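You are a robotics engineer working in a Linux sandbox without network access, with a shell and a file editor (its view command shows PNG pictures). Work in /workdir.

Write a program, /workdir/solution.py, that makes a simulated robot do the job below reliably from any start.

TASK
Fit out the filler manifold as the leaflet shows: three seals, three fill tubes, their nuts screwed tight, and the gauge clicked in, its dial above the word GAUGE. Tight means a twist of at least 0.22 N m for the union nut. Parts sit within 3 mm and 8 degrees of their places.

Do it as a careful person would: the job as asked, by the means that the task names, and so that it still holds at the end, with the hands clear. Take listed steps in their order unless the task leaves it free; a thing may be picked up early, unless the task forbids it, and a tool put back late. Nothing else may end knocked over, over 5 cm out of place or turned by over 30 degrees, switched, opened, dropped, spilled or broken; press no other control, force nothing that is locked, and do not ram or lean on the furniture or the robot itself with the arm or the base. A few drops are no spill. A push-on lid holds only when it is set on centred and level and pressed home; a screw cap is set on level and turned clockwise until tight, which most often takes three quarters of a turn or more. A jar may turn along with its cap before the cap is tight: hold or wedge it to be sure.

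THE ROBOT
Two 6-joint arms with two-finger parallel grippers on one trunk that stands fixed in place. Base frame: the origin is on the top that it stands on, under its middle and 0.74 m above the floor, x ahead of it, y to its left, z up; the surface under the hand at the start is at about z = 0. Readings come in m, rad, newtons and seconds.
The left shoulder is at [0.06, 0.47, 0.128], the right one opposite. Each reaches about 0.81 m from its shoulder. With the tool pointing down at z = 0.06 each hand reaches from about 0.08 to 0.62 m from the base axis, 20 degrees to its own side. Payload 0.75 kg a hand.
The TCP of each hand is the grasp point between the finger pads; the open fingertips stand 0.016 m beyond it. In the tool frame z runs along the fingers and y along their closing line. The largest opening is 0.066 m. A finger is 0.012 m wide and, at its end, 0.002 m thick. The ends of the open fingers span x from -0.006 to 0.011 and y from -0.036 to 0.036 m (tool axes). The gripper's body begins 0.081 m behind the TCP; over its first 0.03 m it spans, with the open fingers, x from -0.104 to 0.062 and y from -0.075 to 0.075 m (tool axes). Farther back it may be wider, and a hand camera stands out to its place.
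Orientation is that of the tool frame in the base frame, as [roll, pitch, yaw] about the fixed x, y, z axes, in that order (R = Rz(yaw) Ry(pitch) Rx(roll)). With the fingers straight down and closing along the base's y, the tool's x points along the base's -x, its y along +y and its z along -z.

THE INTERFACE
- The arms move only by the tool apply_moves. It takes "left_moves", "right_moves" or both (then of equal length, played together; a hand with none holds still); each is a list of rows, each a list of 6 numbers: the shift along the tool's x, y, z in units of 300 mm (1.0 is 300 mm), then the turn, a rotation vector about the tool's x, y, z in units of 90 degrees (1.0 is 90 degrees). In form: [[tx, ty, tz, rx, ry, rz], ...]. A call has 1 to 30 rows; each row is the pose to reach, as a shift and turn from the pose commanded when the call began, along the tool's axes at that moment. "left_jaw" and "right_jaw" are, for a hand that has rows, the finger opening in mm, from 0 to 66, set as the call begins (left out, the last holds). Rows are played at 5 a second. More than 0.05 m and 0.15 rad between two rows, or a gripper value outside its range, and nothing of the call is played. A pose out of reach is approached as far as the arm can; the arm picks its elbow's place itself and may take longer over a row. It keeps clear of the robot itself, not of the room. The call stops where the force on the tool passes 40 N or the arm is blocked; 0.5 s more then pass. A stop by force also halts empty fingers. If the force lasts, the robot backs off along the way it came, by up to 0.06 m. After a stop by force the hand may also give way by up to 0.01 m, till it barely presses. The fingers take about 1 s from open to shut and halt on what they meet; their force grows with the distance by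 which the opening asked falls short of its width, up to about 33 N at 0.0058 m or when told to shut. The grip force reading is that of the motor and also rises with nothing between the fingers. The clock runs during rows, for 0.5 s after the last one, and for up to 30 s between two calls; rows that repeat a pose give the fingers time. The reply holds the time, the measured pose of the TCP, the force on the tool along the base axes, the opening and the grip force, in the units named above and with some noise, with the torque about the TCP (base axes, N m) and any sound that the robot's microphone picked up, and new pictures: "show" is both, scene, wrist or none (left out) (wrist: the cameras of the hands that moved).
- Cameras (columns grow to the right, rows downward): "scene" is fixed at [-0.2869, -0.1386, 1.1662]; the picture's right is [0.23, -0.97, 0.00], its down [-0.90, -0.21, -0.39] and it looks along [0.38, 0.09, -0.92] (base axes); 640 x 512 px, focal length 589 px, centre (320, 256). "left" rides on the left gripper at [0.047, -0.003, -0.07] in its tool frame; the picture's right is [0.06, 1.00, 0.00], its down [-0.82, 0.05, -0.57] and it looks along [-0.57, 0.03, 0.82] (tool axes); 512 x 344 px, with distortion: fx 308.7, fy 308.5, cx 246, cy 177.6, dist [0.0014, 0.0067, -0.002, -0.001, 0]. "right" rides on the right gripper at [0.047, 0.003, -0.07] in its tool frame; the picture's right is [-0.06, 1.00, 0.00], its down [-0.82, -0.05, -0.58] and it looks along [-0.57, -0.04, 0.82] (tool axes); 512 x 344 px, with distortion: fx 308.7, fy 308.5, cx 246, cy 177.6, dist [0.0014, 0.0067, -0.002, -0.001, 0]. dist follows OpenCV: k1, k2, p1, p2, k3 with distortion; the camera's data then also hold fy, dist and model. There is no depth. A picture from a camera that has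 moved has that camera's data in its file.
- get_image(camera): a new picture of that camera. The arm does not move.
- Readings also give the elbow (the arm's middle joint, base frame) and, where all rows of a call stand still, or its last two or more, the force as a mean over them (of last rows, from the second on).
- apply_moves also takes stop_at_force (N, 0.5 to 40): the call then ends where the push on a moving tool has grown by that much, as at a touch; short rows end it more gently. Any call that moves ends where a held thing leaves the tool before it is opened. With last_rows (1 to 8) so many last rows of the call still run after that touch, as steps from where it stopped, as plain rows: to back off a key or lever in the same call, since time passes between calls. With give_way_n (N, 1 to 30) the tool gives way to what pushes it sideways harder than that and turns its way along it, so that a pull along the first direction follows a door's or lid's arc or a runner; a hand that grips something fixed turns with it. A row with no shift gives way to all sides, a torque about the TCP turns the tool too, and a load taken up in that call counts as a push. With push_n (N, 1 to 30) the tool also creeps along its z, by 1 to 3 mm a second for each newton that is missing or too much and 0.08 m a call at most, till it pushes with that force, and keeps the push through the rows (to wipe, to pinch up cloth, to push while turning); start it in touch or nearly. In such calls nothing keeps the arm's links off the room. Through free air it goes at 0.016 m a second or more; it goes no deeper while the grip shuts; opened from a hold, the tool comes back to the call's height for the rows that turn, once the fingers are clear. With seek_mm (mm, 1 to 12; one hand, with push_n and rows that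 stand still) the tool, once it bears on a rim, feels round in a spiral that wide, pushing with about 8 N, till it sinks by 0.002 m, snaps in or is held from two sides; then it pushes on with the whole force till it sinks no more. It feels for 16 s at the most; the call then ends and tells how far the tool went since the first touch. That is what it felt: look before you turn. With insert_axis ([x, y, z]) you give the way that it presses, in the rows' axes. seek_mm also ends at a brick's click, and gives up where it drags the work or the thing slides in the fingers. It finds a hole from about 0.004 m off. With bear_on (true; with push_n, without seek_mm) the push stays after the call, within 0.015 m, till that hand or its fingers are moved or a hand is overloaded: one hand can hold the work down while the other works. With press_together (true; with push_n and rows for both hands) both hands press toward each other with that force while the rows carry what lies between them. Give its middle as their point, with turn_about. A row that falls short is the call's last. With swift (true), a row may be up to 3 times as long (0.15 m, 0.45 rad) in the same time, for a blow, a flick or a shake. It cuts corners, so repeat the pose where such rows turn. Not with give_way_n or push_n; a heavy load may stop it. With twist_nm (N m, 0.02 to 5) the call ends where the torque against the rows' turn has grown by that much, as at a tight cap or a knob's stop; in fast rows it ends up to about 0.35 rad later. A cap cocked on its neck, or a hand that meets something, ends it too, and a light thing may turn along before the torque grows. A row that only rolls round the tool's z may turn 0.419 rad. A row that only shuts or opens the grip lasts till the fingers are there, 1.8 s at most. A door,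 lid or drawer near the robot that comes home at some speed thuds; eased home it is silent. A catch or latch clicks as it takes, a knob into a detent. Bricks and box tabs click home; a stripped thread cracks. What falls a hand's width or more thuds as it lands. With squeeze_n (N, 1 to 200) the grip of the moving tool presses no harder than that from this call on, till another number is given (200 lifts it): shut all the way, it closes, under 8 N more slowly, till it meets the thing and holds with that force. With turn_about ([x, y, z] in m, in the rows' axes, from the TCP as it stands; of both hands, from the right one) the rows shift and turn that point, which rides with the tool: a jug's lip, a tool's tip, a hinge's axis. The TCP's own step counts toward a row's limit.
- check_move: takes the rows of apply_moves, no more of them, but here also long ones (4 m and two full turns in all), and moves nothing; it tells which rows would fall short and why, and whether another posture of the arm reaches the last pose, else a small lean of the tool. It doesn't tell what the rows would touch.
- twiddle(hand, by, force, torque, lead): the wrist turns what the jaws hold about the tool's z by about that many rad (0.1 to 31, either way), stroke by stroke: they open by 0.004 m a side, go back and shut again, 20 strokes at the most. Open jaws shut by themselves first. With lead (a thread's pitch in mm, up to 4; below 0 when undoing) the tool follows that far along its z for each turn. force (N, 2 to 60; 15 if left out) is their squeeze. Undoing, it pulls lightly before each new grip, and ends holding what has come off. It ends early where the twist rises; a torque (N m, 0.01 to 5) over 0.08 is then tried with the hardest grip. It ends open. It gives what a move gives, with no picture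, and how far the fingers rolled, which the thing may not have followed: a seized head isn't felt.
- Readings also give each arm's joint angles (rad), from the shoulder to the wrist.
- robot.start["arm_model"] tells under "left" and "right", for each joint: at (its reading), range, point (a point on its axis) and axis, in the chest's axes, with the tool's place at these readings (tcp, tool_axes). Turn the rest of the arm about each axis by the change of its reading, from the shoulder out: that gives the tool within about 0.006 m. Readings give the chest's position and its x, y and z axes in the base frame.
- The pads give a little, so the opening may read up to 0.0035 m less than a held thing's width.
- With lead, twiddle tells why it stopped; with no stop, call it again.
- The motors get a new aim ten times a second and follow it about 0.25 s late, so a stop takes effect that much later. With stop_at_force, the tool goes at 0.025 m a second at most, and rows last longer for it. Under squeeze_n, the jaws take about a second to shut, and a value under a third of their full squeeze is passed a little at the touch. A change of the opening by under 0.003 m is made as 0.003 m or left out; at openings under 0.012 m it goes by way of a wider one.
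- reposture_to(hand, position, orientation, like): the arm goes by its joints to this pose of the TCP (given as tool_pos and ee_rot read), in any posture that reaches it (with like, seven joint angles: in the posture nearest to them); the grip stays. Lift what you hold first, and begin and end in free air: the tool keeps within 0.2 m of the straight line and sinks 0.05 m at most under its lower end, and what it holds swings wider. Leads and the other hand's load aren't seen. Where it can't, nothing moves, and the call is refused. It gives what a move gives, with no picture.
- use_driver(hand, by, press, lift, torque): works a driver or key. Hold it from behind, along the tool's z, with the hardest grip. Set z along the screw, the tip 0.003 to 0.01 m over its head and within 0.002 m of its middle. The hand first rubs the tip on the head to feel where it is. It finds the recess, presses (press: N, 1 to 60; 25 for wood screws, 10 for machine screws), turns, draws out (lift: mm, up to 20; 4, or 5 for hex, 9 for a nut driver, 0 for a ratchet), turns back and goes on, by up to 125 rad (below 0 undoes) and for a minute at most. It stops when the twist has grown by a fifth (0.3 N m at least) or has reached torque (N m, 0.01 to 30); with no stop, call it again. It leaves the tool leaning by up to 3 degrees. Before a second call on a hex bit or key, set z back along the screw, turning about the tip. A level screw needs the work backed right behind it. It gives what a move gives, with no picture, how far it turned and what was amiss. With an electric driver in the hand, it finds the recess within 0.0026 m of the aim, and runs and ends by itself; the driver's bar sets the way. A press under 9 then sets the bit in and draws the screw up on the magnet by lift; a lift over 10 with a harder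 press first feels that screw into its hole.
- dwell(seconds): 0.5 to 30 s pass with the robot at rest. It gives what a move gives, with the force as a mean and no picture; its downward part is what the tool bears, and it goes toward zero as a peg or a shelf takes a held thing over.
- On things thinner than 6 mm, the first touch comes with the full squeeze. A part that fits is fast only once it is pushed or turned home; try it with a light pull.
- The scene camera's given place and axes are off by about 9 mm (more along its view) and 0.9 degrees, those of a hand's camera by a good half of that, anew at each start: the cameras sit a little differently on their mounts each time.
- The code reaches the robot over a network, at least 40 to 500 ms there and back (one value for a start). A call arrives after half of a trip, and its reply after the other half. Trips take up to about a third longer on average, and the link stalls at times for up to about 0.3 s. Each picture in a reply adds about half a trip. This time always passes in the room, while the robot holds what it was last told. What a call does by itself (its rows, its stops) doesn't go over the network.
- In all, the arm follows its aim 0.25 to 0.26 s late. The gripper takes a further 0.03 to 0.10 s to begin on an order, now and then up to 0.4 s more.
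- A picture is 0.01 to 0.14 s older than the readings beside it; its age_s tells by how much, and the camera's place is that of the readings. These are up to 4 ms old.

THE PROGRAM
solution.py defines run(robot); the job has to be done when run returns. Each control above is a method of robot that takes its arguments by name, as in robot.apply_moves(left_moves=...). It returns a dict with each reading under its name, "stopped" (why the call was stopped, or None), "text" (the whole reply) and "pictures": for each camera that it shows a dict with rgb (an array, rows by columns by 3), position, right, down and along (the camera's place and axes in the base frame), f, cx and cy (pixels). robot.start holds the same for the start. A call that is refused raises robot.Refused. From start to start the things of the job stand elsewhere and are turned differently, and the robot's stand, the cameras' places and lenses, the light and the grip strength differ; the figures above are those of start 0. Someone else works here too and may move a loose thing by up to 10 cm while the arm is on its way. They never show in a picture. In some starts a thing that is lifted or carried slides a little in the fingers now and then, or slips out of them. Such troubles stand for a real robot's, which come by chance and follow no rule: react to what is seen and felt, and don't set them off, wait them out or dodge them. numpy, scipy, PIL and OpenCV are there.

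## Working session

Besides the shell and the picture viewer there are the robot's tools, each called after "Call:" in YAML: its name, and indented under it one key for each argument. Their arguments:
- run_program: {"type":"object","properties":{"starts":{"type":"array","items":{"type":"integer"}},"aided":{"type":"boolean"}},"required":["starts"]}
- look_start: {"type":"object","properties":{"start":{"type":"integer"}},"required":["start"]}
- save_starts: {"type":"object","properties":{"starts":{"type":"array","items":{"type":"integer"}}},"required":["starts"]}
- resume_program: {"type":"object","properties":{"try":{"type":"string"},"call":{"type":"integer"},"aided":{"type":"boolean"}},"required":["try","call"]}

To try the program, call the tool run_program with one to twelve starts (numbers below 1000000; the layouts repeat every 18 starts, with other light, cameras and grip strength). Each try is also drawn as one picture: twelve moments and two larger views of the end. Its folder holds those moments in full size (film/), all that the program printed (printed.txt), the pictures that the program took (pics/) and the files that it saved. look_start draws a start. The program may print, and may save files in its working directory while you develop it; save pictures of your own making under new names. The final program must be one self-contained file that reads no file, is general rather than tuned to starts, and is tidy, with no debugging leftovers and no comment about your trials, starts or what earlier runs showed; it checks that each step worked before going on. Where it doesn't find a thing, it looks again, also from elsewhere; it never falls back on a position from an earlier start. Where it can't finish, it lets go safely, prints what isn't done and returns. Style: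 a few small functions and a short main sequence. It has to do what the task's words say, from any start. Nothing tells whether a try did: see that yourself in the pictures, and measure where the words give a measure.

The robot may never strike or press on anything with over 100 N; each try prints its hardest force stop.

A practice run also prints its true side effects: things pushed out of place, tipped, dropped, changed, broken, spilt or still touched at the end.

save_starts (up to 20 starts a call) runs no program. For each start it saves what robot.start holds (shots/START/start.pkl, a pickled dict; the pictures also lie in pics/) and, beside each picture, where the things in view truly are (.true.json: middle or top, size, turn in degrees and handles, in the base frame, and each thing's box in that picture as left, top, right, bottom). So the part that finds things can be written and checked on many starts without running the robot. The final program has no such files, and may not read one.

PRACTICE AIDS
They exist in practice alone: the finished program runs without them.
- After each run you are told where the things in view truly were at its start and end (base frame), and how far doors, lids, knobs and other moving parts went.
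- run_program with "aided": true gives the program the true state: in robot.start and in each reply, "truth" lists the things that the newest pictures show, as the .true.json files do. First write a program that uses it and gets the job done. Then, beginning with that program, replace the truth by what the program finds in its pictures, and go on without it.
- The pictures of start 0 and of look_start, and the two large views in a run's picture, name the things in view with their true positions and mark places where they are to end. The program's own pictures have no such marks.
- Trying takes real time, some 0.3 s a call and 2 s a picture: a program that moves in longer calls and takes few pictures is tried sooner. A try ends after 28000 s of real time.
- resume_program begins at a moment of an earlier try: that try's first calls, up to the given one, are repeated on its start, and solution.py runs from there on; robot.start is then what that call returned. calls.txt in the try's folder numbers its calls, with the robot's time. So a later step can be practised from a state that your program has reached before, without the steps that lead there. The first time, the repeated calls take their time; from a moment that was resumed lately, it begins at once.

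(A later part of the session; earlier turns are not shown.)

View /workdir/v/m.png

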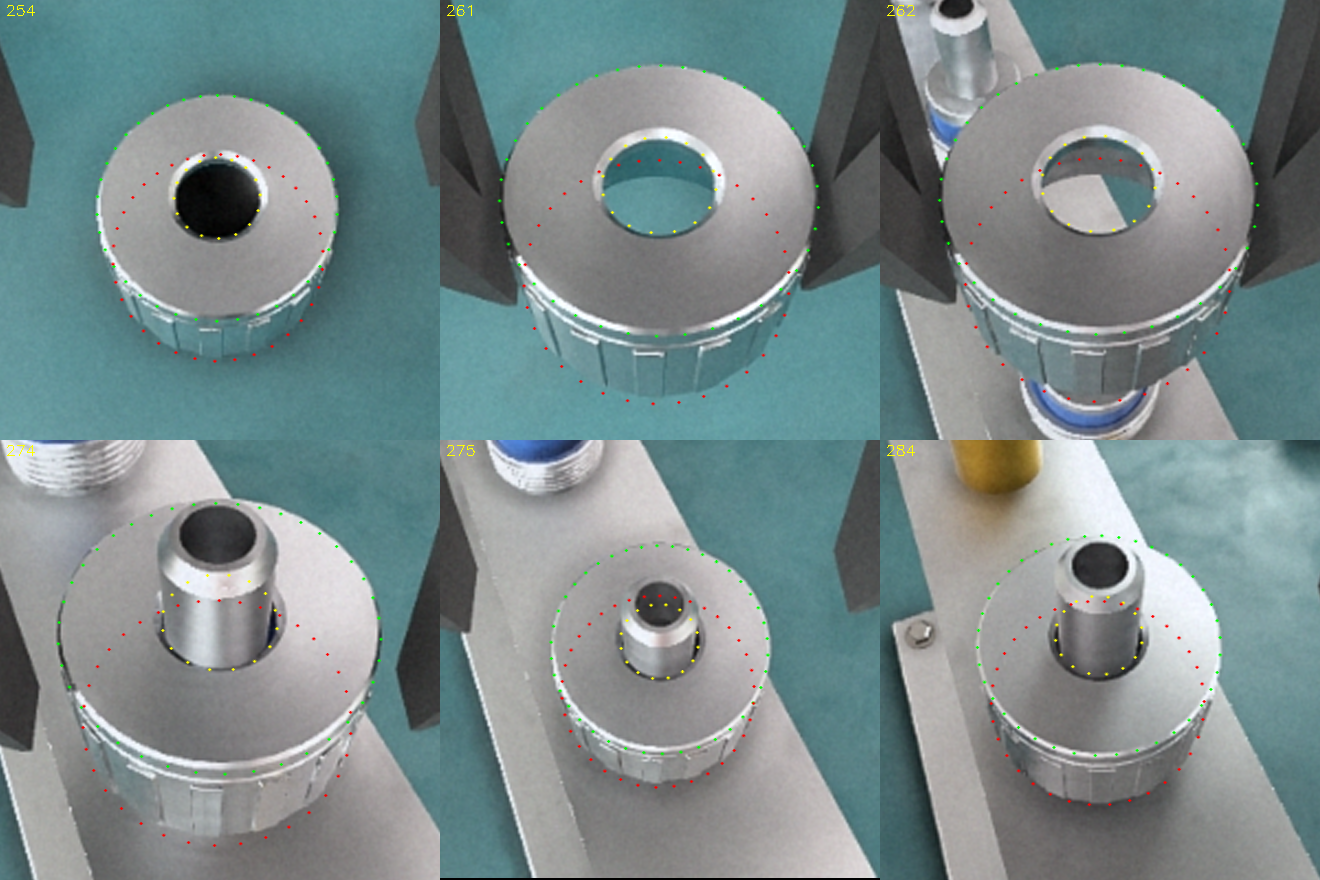

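```bash
cd /workdir; ls; wc -l src/* dev/*; cat src/a_space.py
```

```text
__pycache__
dev
pics
runs
shots
solution.py
src
start0
v
      185 src/a_space.py
      201 src/b_arm.py
      227 src/c_vision.py
      134 src/d_models.py
      158 src/e_calib.py
       93 src/f_survey.py
       72 src/g_handle.py
    17115 dev/V.pkl
    17762 dev/V2.pkl
       33 dev/base.py
        2 dev/build.sh
       28 dev/e1.py
       35 dev/e2.py
       21 dev/e3.py
       27 dev/e4.py
       22 dev/err.py
       31 dev/err2.py
       39 dev/exp.py
       64 dev/fing.py
       31 dev/fing2.py
        7 dev/fr.py
       57 dev/hook.py
       34 dev/kin.py
     1127 dev/lib.py
       64 dev/man.py
       41 dev/man2.py
       20 dev/mont.py
        3 dev/n.sh
       19 dev/ov.py
       10 dev/plot.py
       16 dev/recal.py
       23 dev/show.py
        4 dev/sv.py
       18 dev/t1.py
       17 dev/t10.py
       10 dev/t11.py
       16 dev/t12.py
       16 dev/t13.py
       41 dev/t14.py
       12 dev/t15.py
       10 dev/t2.py
        7 dev/t3.py
       23 dev/t4.py
       19 dev/t5.py
       24 dev/t6.py
       20 dev/t7.py
       29 dev/t8.py
       15 dev/t9.py
       37 dev/tri.py
       76 dev/vis.py
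        9 dev/x1.py
       28 dev/x2.py
       17 dev/x3.py
       26 dev/x4.py
       32 dev/x5.py
       17 dev/x6.py
       45 dev/x7.py
    38269 total
"""Fits out the filler manifold: three seals, three fill tubes, three union nuts and the gauge.

Each arm calibrates itself on the manifold with its hand camera. Things are found by matching models
to those pictures, and paths are planned round them. Lengths are in m and angles in rad, in the base
frame; the tables of part dimensions are in mm.
"""
import collections
import contextlib
import functools
import itertools

import cv2
import numpy as np
from scipy.optimize import least_squares
from scipy.sparse.csgraph import dijkstra
from scipy.spatial.transform import Rotation

MM = 1e-3
DEG = np.pi / 180
X, Y, Z = np.eye(3)


class Trouble(Exception):
    """A step did not work."""


# ---------------------------------------------------------------- poses and solids

def rot(vector):
    vector = np.asarray(vector, float)
    return Rotation.from_rotvec(vector.reshape(-1, 3)).as_matrix().reshape(vector.shape + (3,))


def turn_of(T):
    return Rotation.from_matrix(T[..., :3, :3].reshape(-1, 3, 3)).as_rotvec().reshape(T.shape[:-2] + (3,))


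def pose(place=(0, 0, 0), axes=np.eye(3)):
    place = np.asarray(place, float)
    T = np.zeros(np.broadcast_shapes(place.shape[:-1], axes.shape[:-2]) + (4, 4))
    T[..., :3, :3], T[..., :3, 3], T[..., 3, 3] = axes, place, 1
    return T


def flat_pose(x, y, yaw=0.0):
    x, y, yaw = np.broadcast_arrays(x, y, yaw)
    return pose(np.stack([x, y, 0 * x], -1), rot(yaw[..., None] * Z))


def from_twist(twist):
    return pose(twist[..., :3], rot(twist[..., 3:]))


def to_twist(T):
    return np.concatenate([T[..., :3, 3], turn_of(T)], -1)


def inv(T):
    return np.linalg.inv(T)


def apply(T, points):
    return points @ np.swapaxes(T[..., :3, :3], -1, -2) + T[..., None, :3, 3]


def norm(vectors):
    return np.linalg.norm(vectors, axis=-1)


def grid(*axes):
    return np.stack(np.meshgrid(*axes, indexing='ij'), -1).reshape(-1, len(axes))


def box(xs, ys, zs):
    """A solid is its frame and its half sizes with a rounding radius; this one from limits in mm."""
    limits = np.array([xs, ys, zs]) * MM
    return pose(limits.mean(1)), np.r_[np.ptp(limits, axis=1) / 2, 0]


def rod(a, b, radius):
    """A cylinder between two points, all in mm."""
    a, b = np.array(a) * MM, np.array(b) * MM
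    axes = Rotation.align_vectors([b - a], [Z])[0].as_matrix()
    return pose((a + b) / 2, axes), np.array([0, 0, norm(b - a) / 2, radius * MM])


def placed(T, solids):
    return [(T @ frame, size) for frame, size in solids]


def distance(points, solids):
    """Signed distance from each point to the nearest solid."""
    def join(a, b):
        return np.hypot(np.maximum(a, 0), np.maximum(b, 0)) + np.minimum(np.maximum(a, b), 0)

    flat = points.reshape(-1, 3).T.astype(np.float32)
    nearest = np.full(flat.shape[1], np.inf, np.float32)
    for frame, size in solids:
        frame, size = frame.astype(np.float32), size.astype(np.float32)
        x, y, z = np.abs(frame[:3, :3].T @ (flat - frame[:3, 3:])) - size[:3, None]
        nearest = np.minimum(nearest, join(join(x, y) - size[3], z))
    return nearest.reshape(points.shape[:-1])


def in_sight(eye, points, solids):
    way = eye - points
    steps = np.geomspace(0.004, 0.3, 28)
    steps = np.minimum(steps / norm(way)[:, None], 1)
    return distance(points[:, None] + steps[..., None] * way[:, None], solids).min(1) > -0.3 * MM


# ---------------------------------------------------------------- kinematics

UPPER_ARM = np.array([0.05955, 0, 0.3])
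FOREARM = 0.3
HAND = 0.1997
WRIST_TO_TOOL = rot(Y * np.pi / 2)
JOINT_LOW = np.array([-2.6, -1.3, 0.45, -2.4, 0.25, -3.0])
JOINT_HIGH = np.array([2.6, 1.18, 3.0, 2.4, 2.15, 3.0])

# Spreads of what the calibration finds: joint zeros, give under load, the foot's pose and the tool's mount.
ERROR_SPREAD = np.r_[[0.05] * 6, [0.005] * 4, [0.006] * 3, 0.008, 0.008, 1e-6, [0.001] * 3, [0.005] * 3]


def shoulder(side):
    return np.array([0.06, 0.47 * side, 0.128])


def chain(q, side):
    """The tool's pose and each joint's point and axis, for joint angles q (side: left 1, right -1)."""
    links = [shoulder(side), 0 * X, UPPER_ARM, FOREARM * X, 0 * X, 0 * X]
    local = np.array([-side * Z, Y, Y, -side * X, Y, -side * X])
    turns = rot((q - [0, 0, np.pi / 2, 0, 0, 0])[..., None] * local)
    R, p = np.broadcast_to(np.eye(3), q.shape[:-1] + (3, 3)), 0
    points, axes = [], []
    for j in range(6):
        p = p + R @ links[j]
        points.append(p)
        axes.append(R @ local[j])
        R = R @ turns[..., j, :, :]
    R = R @ WRIST_TO_TOOL
    return pose(p + HAND * R[..., 2], R), np.stack(points, -2), np.stack(axes, -2)


def solve_chain(T, side):
    """Joint angles for tool poses, elbow up; a pose beyond reach gives an elbow out of range."""
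    x, y, z = np.moveaxis(T[..., :3, 3] - HAND * T[..., :3, 2] - shoulder(side), -1, 0)
    upper, kink = norm(UPPER_ARM), np.arctan2(UPPER_ARM[0], UPPER_ARM[2])
    bend = np.arccos(np.clip((x * x + y * y + z * z - upper ** 2 - FOREARM ** 2) / (2 * upper * FOREARM), -1, 1))
    lean = np.arctan2(np.hypot(x, y), z) - np.arctan2(FOREARM * np.sin(bend), upper + FOREARM * np.cos(bend))
    heading = np.arctan2(y, x)
    forearm = rot(heading[..., None] * Z) @ rot((lean + bend - np.pi / 2)[..., None] * Y)
    M = np.swapaxes(forearm, -1, -2) @ T[..., :3, :3] @ WRIST_TO_TOOL.T
    return np.stack([-side * heading, lean - kink, bend + kink, -side * np.arctan2(M[..., 1, 0], -M[..., 2, 0]),
                     np.arccos(np.clip(M[..., 0, 0], -1, 1)), -side * np.arctan2(M[..., 0, 1], M[..., 0, 2])], -1)


def gravity_torque(q, side):
    tool, points, axes = chain(q, side)
    hand = apply(tool, np.array([[-0.015, 0, -0.1]]))[..., 0, :]
    torque = np.zeros(q.shape)
    for joints, weight, centre in ((2, 9, points[..., 2, :]), (3, 6, points[..., 4, :]), (5, 7, hand)):
        torque[..., :joints] += (np.cross(centre[..., None, :] - points, -weight * Z) * axes).sum(-1)[..., :joints]
    return torque


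def joint_errors(q, side, errors):
    """How far the joints truly lie from their readings."""
    return errors[:6] + np.r_[0, errors[6:10], 0] * gravity_torque(q, side)


def foot_error(side, errors):
    return pose(shoulder(side)) @ from_twist(errors[10:16]) @ pose(-shoulder(side))


def true_pose(q, side, errors):
    return foot_error(side, errors) @ chain(q + joint_errors(q, side, errors), side)[0] @ from_twist(errors[16:])


def tool_axes(yaw, pitch=0.0):
    """Fingers down and the camera toward yaw; pitch then swings the fingertips toward the camera's side."""
    yaw, pitch = np.broadcast_arrays(yaw, pitch)
    return rot(yaw[..., None] * Z) @ rot(-pitch[..., None] * Y) @ np.diag([1.0, -1, -1])
```

```bash
cd /workdir; cat src/b_arm.py
```

```text
# ---------------------------------------------------------------- the arm

OPEN = 0.066

# Balls (x, y, z, radius) in the tool frame; a finger's y counts from its pad.
FINGER_BALLS = MM * np.array([
    (1, 1.5, 13, 3), (6.5, 1.5, 13, 3), (-1, 3, 4, 4.5), (7, 4, 4, 5), (-6, 6, -10, 7), (7, 8, -10, 8),
    (-11, 9, -28, 10), (11, 11, -28, 11), (-12, 12, -52, 14), (12, 12, -52, 14)])
HAND_BALLS = MM * np.array([
    (-80, 0, -113, 33), (0, -58, -90, 23), (0, 58, -90, 23), (52, 0, -84, 18), (0, -30, -90, 23), (0, 0, -90, 23),
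    (0, 30, -90, 23), (-45, 0, -125, 22), (0, 0, -125, 36), (0, 0, -160, 34), (0, 0, -200, 38)])
NO_BALLS = np.zeros((0, 4))

# How far a joint trails its command: by gravity (per N m), by friction, and by friction that grows with gravity.
SAG = MM * np.array([0, 2.5, 2.3, 13, 2, 0])
FRICTION = MM * np.array([2.2, 3.8, 8, 2.8, 3.5, 2.7])
LOADED_FRICTION = MM * np.array([0, 1.5, 0, 0, 0, 0])
STIFFNESS = np.array([43, 265, 227, 10.4, 37, 10.4])


class Arm:
    """One arm: its readings, its calibration, and moves that allow for the friction of its joints."""

    def __init__(self, robot, name):
        self.robot, self.name, self.side = robot, name, 1 if name == 'left' else -1
        self.errors = np.zeros(len(ERROR_SPREAD))
        self.sightings, self.pictures = [], []
        self.load = NO_BALLS
        self.read(robot.start)
        self.eye = inv(chain(self.q, self.side)[0]) @ camera_pose(robot.start['pictures'][name])
        self.forget_aim()

    def read(self, reply):
        axes = Rotation.from_euler('xyz', reply[self.name + '_ee_rot']).as_matrix()
        self.q = solve_chain(pose(reply[self.name + '_tool_pos'], axes), self.side)
        self.width = reply[self.name + '_grip_width']
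        self.reply = reply

    def lag(self, q, way):
        """Command minus reading of joints at q that last moved this way (from -1 to 1)."""
        torque = gravity_torque(q, self.side)
        return way * (FRICTION + LOADED_FRICTION * np.abs(torque)) - SAG * torque

    def forget_aim(self):
        """After a move of the robot's own, the command is known only from the readings."""
        self.aim = self.q + self.lag(self.q, 0)

    def tool(self, q=None):
        return true_pose(self.q if q is None else q, self.side, self.errors)

    def joints(self, T):
        """The readings at which the tool truly has these poses."""
        q = solve_chain(inv(foot_error(self.side, self.errors)) @ T @ inv(from_twist(self.errors[16:])), self.side)
        q = q - joint_errors(q - self.errors[:6], self.side, self.errors)
        q[..., 5] = (q[..., 5] + np.pi) % (2 * np.pi) - np.pi
        return q

    def slack(self, q):
        """How far the nearest joint is from its limit."""
        both = np.stack([q, q + self.errors[:6]])
        return np.minimum(both - JOINT_LOW, JOINT_HIGH - both).min((0, -1))

    def solids(self):
        _, points, _ = chain(self.q + self.errors[:6], self.side)
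        return [rod(points[1] / MM, points[2] / MM, 50), rod(points[2] / MM, points[4] / MM, 50),
                *placed(self.tool(), [box((-104, 70), (-80, 80), (-240, 16))])]

    def clearance(self, q, solids, width=None, load=None):
        """The least gap between the arm, with what it holds, and the solids or the arm itself."""
        finger = FINGER_BALLS + [0, (self.width if width is None else width) / 2, 0, 0]
        balls = np.vstack([HAND_BALLS, finger, finger * [1, -1, 1, 1], self.load if load is None else load])
        points = apply(foot_error(self.side, self.errors), chain(q + self.errors[:6], self.side)[1])
        hand = apply(self.tool(q), balls[:, :3])
        share = np.array([0, 0.2, 0.4, 0.6, 0.8])[:, None]
        elbow = points[..., 2:3, :]
        links = np.concatenate([elbow + share * (points[..., 4:5, :] - elbow),
                                elbow + share[1:3] * (points[..., 1:2, :] - elbow)], -2)
        radii = np.array([0.05, 0.04, 0.035, 0.035, 0.032, 0.045, 0.045])
        own = norm(hand[..., :4, None, :] - links[..., None, :, :]) - balls[:4, 3:] - radii
        gaps = distance(np.concatenate([hand, links[..., :6, :]], -2), solids) - np.r_[balls[:, 3], radii[:6]]
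        return np.minimum(gaps.min(-1), own.min((-1, -2)) + 0.01)

    def send(self, aims, jaw=None, **options):
        """Plays commanded joint angles, one row each."""
        if jaw is not None:
            options[self.name + '_jaw'] = float(jaw / MM)
        for first in range(0, len(aims), 20):
            part = aims[first:first + 20]
            steps = inv(chain(self.aim, self.side)[0]) @ chain(part, self.side)[0]
            rows = to_twist(steps) / np.repeat([0.3, np.pi / 2], 3)
            shown = options if first + 20 >= len(aims) else {**options, 'show': 'none'}
            self.read(self.robot.apply_moves(**{self.name + '_moves': rows.tolist()}, **shown))
            self.aim = part[-1]
            if self.reply['stopped'] or 'out of reach' in self.reply['text']:
                self.aim = self.q
                raise Trouble(f"the {self.name} arm was held up: {self.reply['stopped'] or 'out of reach'}")

    def follow(self, path, rest=1, push=None, point=0 * X, **options):
        """Moves through joint readings; each joint's command leads by the lag that it has to overcome.

        With push, the move may end in touch, and the point that rides with the tool bears down with that force.
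        """
        steps = np.diff(np.vstack([self.q, path]), axis=0)
        aims = path + self.lag(path, np.clip(steps * len(path) / (2 * MM), -1, 1))
        aims -= (push or 0) * self.jacobian(point)[2] / STIFFNESS
        self.send(np.vstack([aims] + [aims[-1]] * rest), **options)
        if push is None:
            self.aim = self.aim - 0.5 * np.clip(path[-1] - self.q, -0.012, 0.012)

    def jacobian(self, point):
        _, points, axes = chain(self.q + self.errors[:6], self.side)
        return np.hstack([np.cross(axes, apply(self.tool(), point[None]) - points), axes]).T

    def nudge(self, goal, point=0 * X, **options):
        """A fine move of a point that rides with the tool; it spares the elbow, and gives up some tilt for that."""
        weights = np.array([1, 1, 0.5, 0.04, 0.04, 0.02])
        wanted = weights * np.r_[-self.miss(goal, point), turn_of(goal @ inv(self.tool()))]
        slopes = weights[:, None] * self.jacobian(point)
        damping = np.array([0.02, 0.02, 0.02 if np.abs(self.joints(goal) - self.q)[2] > 0.018 else 1, 0.04, 0.02, 0.02])
        step = np.linalg.solve(slopes.T @ slopes + np.diag(damping ** 2), slopes.T @ wanted)
        self.follow((self.q + step)[None], point=point, **options)

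    def hold(self, rows, **options):
        self.send(np.tile(self.aim, (rows, 1)), **options)

    def line(self, start, goal, step):
        """Joint readings along the straight way between two tool poses."""
        shift, turn = goal[:3, 3] - start[:3, 3], turn_of(goal @ inv(start))
        count = int(max(norm(shift) / step, norm(turn) / (4 * step))) + 1
        share = np.arange(1, count + 1)[:, None] / count
        return self.joints(pose(start[:3, 3] + share * shift, rot(share * turn) @ start[:3, :3]))

    def glide(self, goal, step=0.012, **options):
        path = self.line(self.tool(), goal, step)
        if self.slack(path).min() < -0.035:
            raise Trouble(f'the {self.name} arm cannot reach there')
        self.follow(path, **options)

    def miss(self, goal, point=0 * X):
        """Where a point that rides with the tool is, less where it would be with the tool at the goal."""
        return (self.tool() - goal)[:3] @ np.r_[point, 1]

    def settle(self, goal, point=0 * X, within=0.5 * MM, tries=8):
        for k in range(tries):
            self.nudge(goal, point)
            if norm(self.miss(goal, point) * [1, 1, 0.3]) < within:
                break
        note('settle', k + 1, self.miss(goal, point) / MM)

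    def travel(self, goal, solids, step=0.035, **options):
        """Goes to joint readings by a way that keeps clear of the solids."""
        corners = find_way(self, goal, solids)
        path = []
        for a, b in zip(corners, corners[1:]):
            tools = chain(np.linspace(a, b, 21), self.side)[0]
            moves = to_twist(inv(tools[:-1]) @ tools[1:])
            rows = 20 * max(norm(moves[:, :3]).max() / step, norm(moves[:, 3:]).max() / 0.115)
            path.extend(np.linspace(a, b, int(max(rows, np.abs(b - a).max() / 0.15)) + 2)[1:])
            path.append(b)
        self.follow(np.array(path[:-1]), **options)

    def view(self):
        return View(self.reply['pictures'][self.name], self.tool() @ self.eye, finger_outlines(self.eye, self.width))


def find_way(arm, goal, solids, margin=0.022):
    """Corners of a free way in joint space: a lazy search through random postures."""
    ends = np.array([arm.q, goal])
    room = arm.clearance(ends, solids) - 0.002

    def free(a, b):
        q = np.linspace(a, b, int(norm((b - a) * weights) / 0.012) + 3)
        wanted = (room + 0.12 * norm((q[:, None] - ends) * weights)).min(1)
        return np.all(arm.clearance(q, solids) > np.minimum(wanted, margin))

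    weights = np.array([0.5, 0.5, 0.4, 0.2, 0.2, 0.1])
    if free(*ends):
        return ends
    random = np.random.default_rng(0)
    anchors = np.vstack([ends, ends * [1, 0, 0, 0, 0, 1] + [0, -0.7, 1.9, 0, 1.3, 0]])
    for spread in (0.2, 0.35, 0.6):
        nodes = random.dirichlet([0.4, 0.4, 0.2, 0.2], 500) @ anchors + random.normal(0, spread, (500, 6)) * random.random((500, 1))
        nodes = np.vstack([ends, nodes[(arm.slack(nodes) > 0) & (arm.clearance(nodes, solids) > margin)][:120]])
        cost = norm((nodes[:, None] - nodes) * weights) + 0.03
        checked = {}
        for _ in range(500):
            after = dijkstra(cost, indices=1, return_predecessors=True)[1]
            if after[0] < 0:
                break
            way = [0]
            while way[-1] != 1:
                way.append(after[way[-1]])
            for a, b in zip(way, way[1:]):
                if not checked.get((a, b)) and not checked.setdefault((a, b), free(nodes[a], nodes[b])):
                    cost[a, b] = cost[b, a] = 0
                    break
            else:
                return nodes[way]
    raise Trouble(f'the {arm.name} arm has no free way')
```

```bash
cd /workdir; cat src/c_vision.py src/d_models.py
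```

```text
# ---------------------------------------------------------------- pictures and models

# Pictures in which edges are sought, and the kinds of surface that a model's marks lie on.
RED, GREY, BLUISH, YELLOWISH, BACKDROP = range(5)
TABLE, LIGHT, DARK, BLUE, BRASS = range(5)

FINGER_OUTLINE = MM * np.array([(15.3, 17.8, -20), (8.7, 0, 15.9), (-1.5, -0.15, 15.3), (-14.6, 3.55, -20.15)])


def camera_pose(picture):
    axes = Rotation.from_matrix(np.array([picture['right'], picture['down'], picture['along']]).T)
    return pose(picture['position'], axes.as_matrix())


def finger_outlines(eye, width):
    """The part of a hand picture that each finger hides, as corners in the camera's frame."""
    c, a, b, d = FINGER_OUTLINE + Y * width / 2
    outline = np.array([b, a, c, c + 0.2 * Y, 2 * d - b + 0.2 * Y, 2 * d - b])
    return [apply(inv(eye), outline * [1, side, 1]) for side in (1, -1)]


def ramp(value, low, high):
    return np.clip((value - low) / (high - low), 0, 1)


def sample(image, pixels):
    shape, flat = pixels.shape[:-1], pixels.reshape(-1, 2).astype(np.float32)
    padded = np.pad(flat, ((0, -len(flat) % 256 + 256), (0, 0))).reshape(-1, 256, 2)
    values = cv2.remap(image, padded, None, cv2.INTER_LINEAR, borderMode=cv2.BORDER_CONSTANT)
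    return values.reshape((-1,) + image.shape[2:])[:len(flat)].reshape(shape + image.shape[2:])


class View:
    """A picture with its camera's pose; what the fingers hide is masked."""

    def __init__(self, picture, camera, hidden=()):
        self.picture, self.camera, self.hidden = picture, camera, list(hidden)
        free = np.pad(np.ones(np.array(picture['rgb'].shape[:2]) - 4, np.uint8), 2)
        for outline in hidden:
            corners = outline[:, :2] / outline[:, 2:] * picture['f'] + [picture['cx'], picture['cy']]
            cv2.fillPoly(free, [np.int32(corners.clip(-30000, 30000))], 0)
        self.free = cv2.erode(free, np.ones((5, 5)))

    @functools.lru_cache(8)
    def layers(self):
        """The channels in which edges are sought, and how likely each kind of surface is."""
        r, g, b = np.moveaxis(cv2.GaussianBlur(self.picture['rgb'].astype(np.float32), (0, 0), 0.6), -1, 0)
        grey, teal = (r + g + b) / 3, (g + b) / 2 - r
        blue, brass = ramp((b - g) / (grey + 12), 0.3, 0.6), ramp((r - b) / (grey + 12), 0.45, 0.8)
        table = ramp(teal / (grey + 12), 0.17, 0.33) * (1 - blue)
        level = float(np.percentile(grey[table > 0.9], 60)) if np.sum(table > 0.9) > 2000 else 75.0
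        plain = 1 - np.maximum.reduce([table, blue, brass])
        dark = np.maximum(plain * ramp(grey / level, 1.25, 0.95), ramp(grey / level, 0.65, 0.45))
        return ([r, grey, b - g, r - b, np.maximum(2 * teal, grey - 0.8 * level)],
                [table * ramp(grey / level, 0.35, 0.55), plain * ramp(grey / level, 1.15, 1.5), dark, blue, brass])

    def without(self, solids):
        """The same view with known solids masked too."""
        outlines = []
        for frame, size in solids:
            corners = grid(*[np.linspace(-1, 1, 7)] * 3) * (size[:3] + [size[3], size[3], 0])
            corners = apply(inv(self.camera) @ frame, corners)
            corners = corners[corners[:, 2] > 0.02]
            if len(corners):
                outlines.append(corners[cv2.convexHull(np.float32(corners[:, :2] / corners[:, 2:]), returnPoints=False)[:, 0]])
        return View(self.picture, self.camera, self.hidden + outlines)

    def pixels(self, points):
        local = (points - self.camera[:3, 3]) @ self.camera[:3, :3]
        x, y = np.moveaxis(np.clip(local[..., :2] / np.maximum(local[..., 2:], 1e-4), -2, 2), -1, 0)
        k1, k2, p1, p2, k3 = self.picture.get('dist', np.zeros(5))
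        r2 = x * x + y * y
        gain = 1 + r2 * (k1 + r2 * (k2 + r2 * k3))
        u, v = x * gain + 2 * p1 * x * y + p2 * (r2 + 2 * x * x), y * gain + p1 * (r2 + 2 * y * y) + 2 * p2 * x * y
        f = self.picture['f']
        return np.stack([f * u + self.picture['cx'], self.picture.get('fy', f) * v + self.picture['cy']], -1)

    def eye_in(self, T):
        return (inv(T) @ self.camera)[:3, 3]

    def shows(self, points):
        return sample(self.free, self.pixels(points)) > 0

    def agreement(self, marks, T):
        """For each pose and mark: whether the picture shows that kind of surface there; hidden is 0.4."""
        pixels = self.pixels(apply(T, marks[:, :3]))
        value = np.zeros(pixels.shape[:-1], np.float32)
        for kind in np.unique(marks[:, 3]).astype(int):
            value[..., marks[:, 3] == kind] = sample(self.layers()[1][kind], pixels[..., marks[:, 3] == kind, :])
        return np.where(sample(self.free, pixels) > 0, value, 0.4)

    def edge_pixels(self, edges, T):
        points = apply(T, edges[:, :3])
        pixels = self.pixels(points)
        along = self.pixels(points + 1e-4 * edges[:, 3:6] @ T[:3, :3].T) - pixels
        along /= norm(along)[:, None] + 1e-12
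        return pixels, np.c_[along[:, 1], -along[:, 0]]

    def seek_edges(self, edges, T, reach):
        """For each edge point: the nearest strong step across it, its normal, and whether it is in view and found."""
        pixels, normals = self.edge_pixels(edges, T)
        steps = np.arange(-reach - 1, reach + 1.01, 0.5)
        profile = np.zeros((len(edges), len(steps)), np.float32)
        for channel in np.unique(edges[:, 6]).astype(int):
            rows = edges[:, 6] == channel
            across, along = pixels[rows, None] + steps[:, None] * normals[rows, None], normals[rows, None, ::-1] * [1, -1]
            profile[rows] = sum(sample(self.layers()[0][channel], across + k * along) for k in (-1, 0, 1)) / 3
        slope, steps = profile[:, 2:] - profile[:, :-2], steps[1:-1]
        peaks = np.where((slope[:, 1:-1] >= slope[:, 2:]) & (slope[:, 1:-1] > slope[:, :-2]), slope[:, 1:-1], 0)
        i, k = np.arange(len(edges)), np.argmax(peaks * np.exp(-0.5 * (steps[1:-1] / reach) ** 2), axis=1)
        a, b, c = slope[i, k], slope[i, k + 1], slope[i, k + 2]
        offset = steps[k + 1] + np.clip(0.25 * (a - c) / np.minimum(a - 2 * b + c, -1e-3), -0.5, 0.5)
        found = pixels + offset[:, None] * normals
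        shown = sample(self.free, pixels) > 0
        return found, normals, shown, shown & (peaks[i, k] > 4) & (sample(self.free, found) > 0)


def line_edge(a, b, channel, count):
    """Edge points (place, direction, channel) from a to b in mm; the channel is higher on their left."""
    a, b = np.array(a) * MM, np.array(b) * MM
    share = (np.arange(count)[:, None] + 0.7) / (count + 0.4)
    return np.c_[a + share * (b - a), np.tile((b - a) / norm(b - a), (count, 1)), np.full(count, channel)]


def outline_edge(corners, channel, counts):
    ends = zip(corners, np.roll(corners, -1, 0), itertools.cycle(counts))
    return np.vstack([line_edge(a, b, channel, count) for a, b, count in ends])


def level_outline(xs, ys, z, channel, counts):
    return outline_edge([(xs[0], ys[0], z), (xs[1], ys[0], z), (xs[1], ys[1], z), (xs[0], ys[1], z)], channel, counts)


def circle(centre, radius, count):
    angle = (np.arange(count) + 0.5) * 2 * np.pi / count
    return (np.array(centre) + radius * np.c_[np.cos(angle), np.sin(angle), 0 * angle]) * MM


def ring_edge(centre, radius, channel, count, hole=False):
    along = np.cross(Z, circle((0, 0, 0), 1 / MM, count))
    return np.c_[circle(centre, radius, count), -along if hole else along, np.full(count, channel)]


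def silhouette(points, eye, channel, count, dark=False):
    """Edge points round the outline that a convex body shows to the eye."""
    facing = Rotation.align_vectors([Z], [points.mean(0) - eye])[0].apply(points - eye)
    hull = cv2.convexHull(np.float32(facing[:, :2] / facing[:, 2:]), clockwise=not dark, returnPoints=False)[:, 0]
    sides = points[np.roll(hull, -1)] - points[hull]
    lengths = norm(facing[np.roll(hull, -1), :2] - facing[hull, :2])
    spots = np.interp((np.arange(count) + 0.5) / count * lengths.sum(), np.r_[0, np.cumsum(lengths)], np.arange(len(hull) + 1))
    side = spots.astype(int)
    return np.c_[points[hull[side]] + (spots - side)[:, None] * sides[side], sides[side] / norm(sides[side])[:, None], np.full(count, channel)]


def lathe(*rings):
    """Points on a round body from (radius, height) pairs in mm."""
    return np.vstack([circle((0, 0, z), radius, 48) for radius, z in rings])


def near_side(edges, eye):
    return edges[((eye - edges[:, :3]) * edges[:, :3])[:, :2].sum(1) > 0]


def marks(kind, points):
    points = np.reshape(points, (-1, 3))
    return np.c_[points, np.full(len(points), kind)]


def fit_edges(sights, T, spread, reaches):
    """Refines a pose on (view, edge model) pairs; spread is how unsure each of its six parts is.

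    Returns the pose, the share of the edge points in view that it explains, and its covariance.
    A seventh unknown takes up how far bright things bloom in the picture.
    """
    def residuals(x):
        trial = T @ from_twist(x[..., :6] * spread)
        return 0.3 * x[..., 6:] + np.concatenate([((view.pixels(apply(trial, points)) - found) * normals).sum(-1)
                                                  for view, points, found, normals in matches], -1)

    x, spread = np.zeros(7), np.array(spread, float)
    for reach in reaches:
        matches, in_view, now = [], 0, T @ from_twist(x[:6] * spread)
        for view, model in sights:
            edges = model(view.eye_in(now))
            found, normals, shown, good = view.seek_edges(edges, now, reach)
            matches.append((view, edges[good, :3], found[good], normals[good]))
            in_view += shown.sum()
        for _ in range(4):
            trials = residuals(x + 1e-3 * np.eye(8, 7, -1))
            error, slopes = trials[0], (trials[1:] - trials[0]) / 1e-3
            weights = 1 / (error ** 2 + (reach / 5) ** 2)
            information = (slopes * weights) @ slopes.T + np.eye(7)
            x = x - np.linalg.solve(information, (slopes * weights) @ error + x)
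    share = np.sum(np.abs(residuals(x)) < 0.9) / max(in_view, 12)
    return T @ from_twist(x[:6] * spread), share, inv(information)[:6, :6] * np.outer(spread, spread)


def edge_support(view, edges, T, trials):
    """How much edge the picture shows along the model's edges at each trial pose near T."""
    normals, total = view.edge_pixels(edges, T)[1], 0
    for channel in np.unique(edges[:, 6]).astype(int):
        image = cv2.GaussianBlur(np.log(np.maximum(view.layers()[0][channel], 0) + 20), (0, 0), 2)
        slopes = np.dstack([cv2.Sobel(image, -1, 1, 0), cv2.Sobel(image, -1, 0, 1)]) * view.free[..., None] / 8
        rows = edges[:, 6] == channel
        steps = (sample(slopes, view.pixels(apply(trials, edges[rows, :3]))) * normals[rows]).sum(-1)
        total += np.clip(steps, 0, 0.04).sum(-1)
    return total


def search(view, model_marks, step, yaws, least, count, height=0.0):
    """Distinct upright poses on the bench at which a model's marks agree with the picture, best first."""
    anchor = model_marks[0, :3] + height * Z
    spots = grid(np.arange(-0.25, 0.7, step), np.arange(-0.75, 0.7, step), [anchor[2]])
    pixels = view.pixels(spots)
    spots = spots[sample(view.layers()[1][int(model_marks[0, 3])] * view.free, pixels) > 0.6]
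    poses = (pose(spots)[:, None] @ pose(axes=rot(np.outer(yaws, Z))) @ pose(-model_marks[0, :3])).reshape(-1, 4, 4)
    for used, keep in ((5, 8000), (12, 2000), (len(model_marks), 2000)):
        scores = view.agreement(model_marks[:used], poses).mean(-1)
        best = np.argsort(-scores)[:keep]
        poses, scores = poses[best], scores[best]
    poses, found = poses[scores > least], []
    while len(poses) and len(found) < count:
        found.append(poses[0])
        poses = poses[norm(poses[:, :3, 3] - poses[0, :3, 3]) > 0.02]
    return found


# ---------------------------------------------------------------- the station and its parts

Model = collections.namedtuple('Model', 'name marks edges solids step yaws')
FULL_TURN = np.arange(-180, 180, 5) * DEG
HALF_TURN = np.arange(-90, 90, 3) * DEG

PORTS = MM * np.array([(0, 75, 150), (0, 0, 150), (0, -75, 150)])
SOCKET = MM * np.array([0, -145, 160])

MANIFOLD_SOLIDS = [
    box((-50, 50), (-189.6, 149.6), (0, 7.4)), box((-25, 25), (-175, 135), (105.7, 137.5)),
    rod((0, -160, 0), (0, -160, 110), 10), rod((0, 120, 0), (0, 120, 110), 10),
    rod((0, 135, 123), (0, 152, 123), 13), rod((0, 152, 123), (0, 158, 123), 26), rod((0, -145, 137), (0, -145, 160), 10.8),
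    *[rod((0, y, 137), (0, y, 150), 15) for y in (75, 0, -75)]]
MANIFOLD_MARKS = np.vstack([
    marks(BRASS, MM * np.array([0, -152, 160])), marks(LIGHT, MM * grid([0], [38, -110, -38, 110], [137.5])),
    marks(DARK, PORTS - 0.003 * Z), marks(BRASS, circle((0, -145, 160), 7.5, 4)),
    marks(LIGHT, MM * grid([-17, 17], [-165, -110, -38, 38, 110], [137.5]))])
MANIFOLD_EDGES = np.vstack([
    level_outline((-25.1, 25.1), (-175, 135), 137.5, RED, (8, 40)),
    level_outline((-49.9, 49.9), (-189.6, 149.6), 7.4, RED, (10, 30)),
    ring_edge((0, -145, 160.1), 10.8, YELLOWISH, 24)])
MANIFOLD_HOLES = np.vstack([ring_edge((0, -145, 159.2), 4.8, YELLOWISH, 12, hole=True),
                            *[ring_edge((0, y, 147.3), 6.8, GREY, 12, hole=True) for y in (75, 0, -75)]])
MANIFOLD_FRONT = np.vstack([
    line_edge((-25.1, -175, 105.7), (-25.1, 135, 105.7), RED, 30),
    *[outline_edge([(-25.1, y + w, 115.3), (-25.1, y - w, 115.3), (-25.1, y - w, 126.8), (-25.1, y + w, 126.8)], RED, (4, 2))
      for y, w in ((75, 20.1), (0, 20.1), (-75, 20.1), (-145, 18.1))]])

WALL = box((390, 900), (-1500, 1500), (0, 1200))
ROBOT_SOLIDS = [
    box((-2000, 2000), (-2000, 2000), (-100, 0)), rod((0, 0, 0), (0, 0, 55), 52), rod((0, 0, 0), (-8, 0, 100), 36),
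    rod((0, 0, 60), (-200, 0, 610), 30),
    *[solid for y in (470, -470) for solid in (rod((60, y, 0), (60, y, 20), 108), rod((60, y, 0), (60, y, 160), 72),
                                               box((-160, 60), (y - 55, y + 55), (0, 85)))]]


def manifold_edges(eye):
    front = MANIFOLD_FRONT if (-0.025 - eye[0]) > 0.25 * norm(eye - PORTS[1]) else MANIFOLD_FRONT[:0]
    edges = np.vstack([MANIFOLD_EDGES, front])
    near_lip = (edges[:, 6] == YELLOWISH) & (((edges[:, :3] - SOCKET) * (eye - SOCKET))[:, :2].sum(1) > 0)
    return np.vstack([edges[in_sight(eye, edges[:, :3], MANIFOLD_SOLIDS) & ~near_lip], MANIFOLD_HOLES])


def finger_edges(width):
    sides = []
    for side in (1, -1):
        corners = (FINGER_OUTLINE + Y * width / 2)[::-side] * [1, side, 1] / MM
        sides += [line_edge(a, b, BACKDROP, count) for a, b, count in zip(corners, corners[1:], (14, 5, 14))]
    return np.vstack(sides)


def visible(edges, solids):
    return lambda eye: edges[in_sight(eye, edges[:, :3], solids)]


RACK_SOLIDS = [box((-110, 110), (-35, 35), (0, 4.6)), box((-88, 88), (-18, 18), (0, 50.3))]
RACK_HOLES = MM * grid([-65, 0, 65], [0], [5.5])
RACK = Model('tube rack', np.vstack([
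    marks(LIGHT, MM * grid([32, -32], [0], [50])), marks(LIGHT, MM * grid([-80, 80], [-10, 10], [50])),
    marks(LIGHT, MM * grid([-75, 0, 75], [-29, 29], [4])), marks(LIGHT, MM * grid([-103, 103], [0], [4])),
    marks(TABLE, MM * grid([-90, -30, 30, 90], [-47, 47], [0])), marks(TABLE, MM * grid([-121, 121], [-20, 20], [0]))]),
    visible(np.vstack([level_outline((-110.2, 110.2), (-35.2, 35.2), 4.6, RED, (20, 8)),
                       level_outline((-88, 88), (-18, 18), 50.3, RED, (20, 6))]), RACK_SOLIDS), RACK_SOLIDS, 0.005, HALF_TURN)

STAND_SOLIDS = [box((-35, 35), (-35, 35), (0, 5)), rod((0, 0, 0), (0, 0, 30.5), 16)]
STAND = Model('gauge stand', np.vstack([
    marks(DARK, MM * np.array([0, 0, 29])), marks(LIGHT, circle((0, 0, 30), 11, 6)),
    marks(LIGHT, MM * np.array([(28, 0, 5), (0, 28, 5), (-28, 0, 5), (0, -28, 5)])), marks(TABLE, circle((0, 0, 0), 50, 8))]),
    visible(np.vstack([level_outline((-34.5, 34.5), (-34.5, 34.5), 4.7, RED, [8]), ring_edge((0, 0, 30.6), 5.3, GREY, 8, hole=True)]),
            STAND_SOLIDS), STAND_SOLIDS, 0.002, HALF_TURN[:30:2])

# The leaflet's frame is on its lower edge; it leans back toward +x.
LEAFLET_FACE = pose(axes=rot(29 * DEG * Y))
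LEAFLET = Model('leaflet', np.vstack([
    marks(LIGHT, MM * np.array([6, 0, 10])), marks(TABLE, MM * grid([-14], [0, 70, -70], [0])),
    marks(LIGHT, MM * grid([6], [70, -70, 140, -140, 200, -200], [10])), marks(TABLE, MM * grid([-14], [140, -140, 200, -200], [0])),
    marks(LIGHT, apply(LEAFLET_FACE, MM * grid([0], [-200, -100, 0, 100, 200], [60, 140]))),
    marks(TABLE, MM * grid([0, 15], [-228, 228], [0]))]),
    lambda eye: outline_edge([(14, 210, 25), (0, 210, 0), (0, -210, 0), (14, -210, 25)], RED, (4, 30, 4, 0)),
    [box((0, 195), (-215, 215), (0, 6)), *placed(LEAFLET_FACE, [box((-2, 30), (-215, 215), (0, 305))]),
     box((100, 195), (-215, 215), (0, 170))], 0.008, HALF_TURN[12:-12])


def seal_edges(eye):
    return np.vstack([silhouette(lathe((11, 0.6), (12, 1.8), (12, 9.5), (11.3, 10)), eye, BLUISH, 32),
                      near_side(ring_edge((0, 0, 10), 6.8, BLUISH, 20, hole=True), eye)])


SEAL = Model('seal', np.vstack([marks(BLUE, circle((0, 0, 10), 9.5, 8)), marks(BLUE, circle((0, 0, 5), 9.5, 4))]),
             seal_edges, [rod((0, 0, 0), (0, 0, 10), 12)], 0.002, [0])

NUT = Model('nut', np.vstack([marks(LIGHT, circle((0, 0, 24), 13, 4)), marks(DARK, circle((0, 0, 24), 2, 3)),
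                              marks(LIGHT, circle((0, 0, 24), 16, 6)), marks(TABLE, circle((0, 0, 12), 36, 8))]),
            lambda eye: np.vstack([ring_edge((0, 0, 24), 19.4, RED, 32), near_side(ring_edge((0, 0, 24), 7, RED, 20, hole=True), eye)]),
            [rod((0, 0, 0), (0, 0, 24), 20)], 0.002, [0])

# A tube's frame is at its lower end.
TUBE_SOLIDS = [rod((0, 0, 0), (0, 0, 165), 6), rod((0, 0, 136), (0, 0, 140), 12)]
TUBE = Model('tube', np.vstack([marks(DARK, MM * np.array([0, 0, 165])), marks(LIGHT, circle((0, 0, 140), 9.5, 6))]),
             visible(np.vstack([ring_edge((0, 0, 165.5), 3.7, GREY, 12, hole=True), ring_edge((0, 0, 140.2), 12, RED, 24)]), TUBE_SOLIDS),
             TUBE_SOLIDS, 0.002, [0])

# The gauge's frame is under the middle of its case as it lies on the bench, with the stem toward +x.
ALONG_STEM = pose(12 * MM * Z, rot(Y * np.pi / 2))
GAUGE_SOLIDS = [rod((0, 0, 0), (0, 0, 24), 25), rod((24, 0, 12), (39, 0, 12), 8.5), rod((39, 0, 12), (54, 0, 12), 4)]
GAUGE_BODIES = [(lathe((24.3, 0), (25, 1), (25, 23), (24.3, 24)), BACKDROP, 36),
                (apply(ALONG_STEM, np.vstack([circle((0, 0, z), 9.8, 6) for z in (24, 39)])), YELLOWISH, 24),
                (apply(ALONG_STEM, lathe((4, 39), (4, 50), (2.6, 54))), YELLOWISH, 24)]


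def gauge_edges(eye):
    outlines = []
    for i, (points, channel, count) in enumerate(GAUGE_BODIES):
        edges = silhouette(points, eye, channel, count, dark=i == 0)
        behind = edges[:, :3] + 0.012 * (edges[:, :3] - eye) / norm(edges[:, :3] - eye)[:, None]
        outlines.append(edges[in_sight(eye, behind, GAUGE_SOLIDS[:i] + GAUGE_SOLIDS[i + 1:])])
    return np.vstack(outlines)


GAUGE = Model('gauge', np.vstack([
    marks(BRASS, MM * np.array([(32, 0, 19), (47, 0, 13)])), marks(DARK, circle((0, 0, 24), 18, 8)),
    marks(BRASS, MM * np.array([(29, 0, 19), (35, 0, 17), (43, 0, 13), (51, 0, 12)])), marks(DARK, circle((0, 0, 24), 8, 3))]),
    gauge_edges, GAUGE_SOLIDS, 0.002, FULL_TURN)


class Part:
    def __init__(self, model, T):
        self.model, self.pose, self.fitted = model, T, False

    def solids(self):
        return placed(self.pose, self.model.solids)
```

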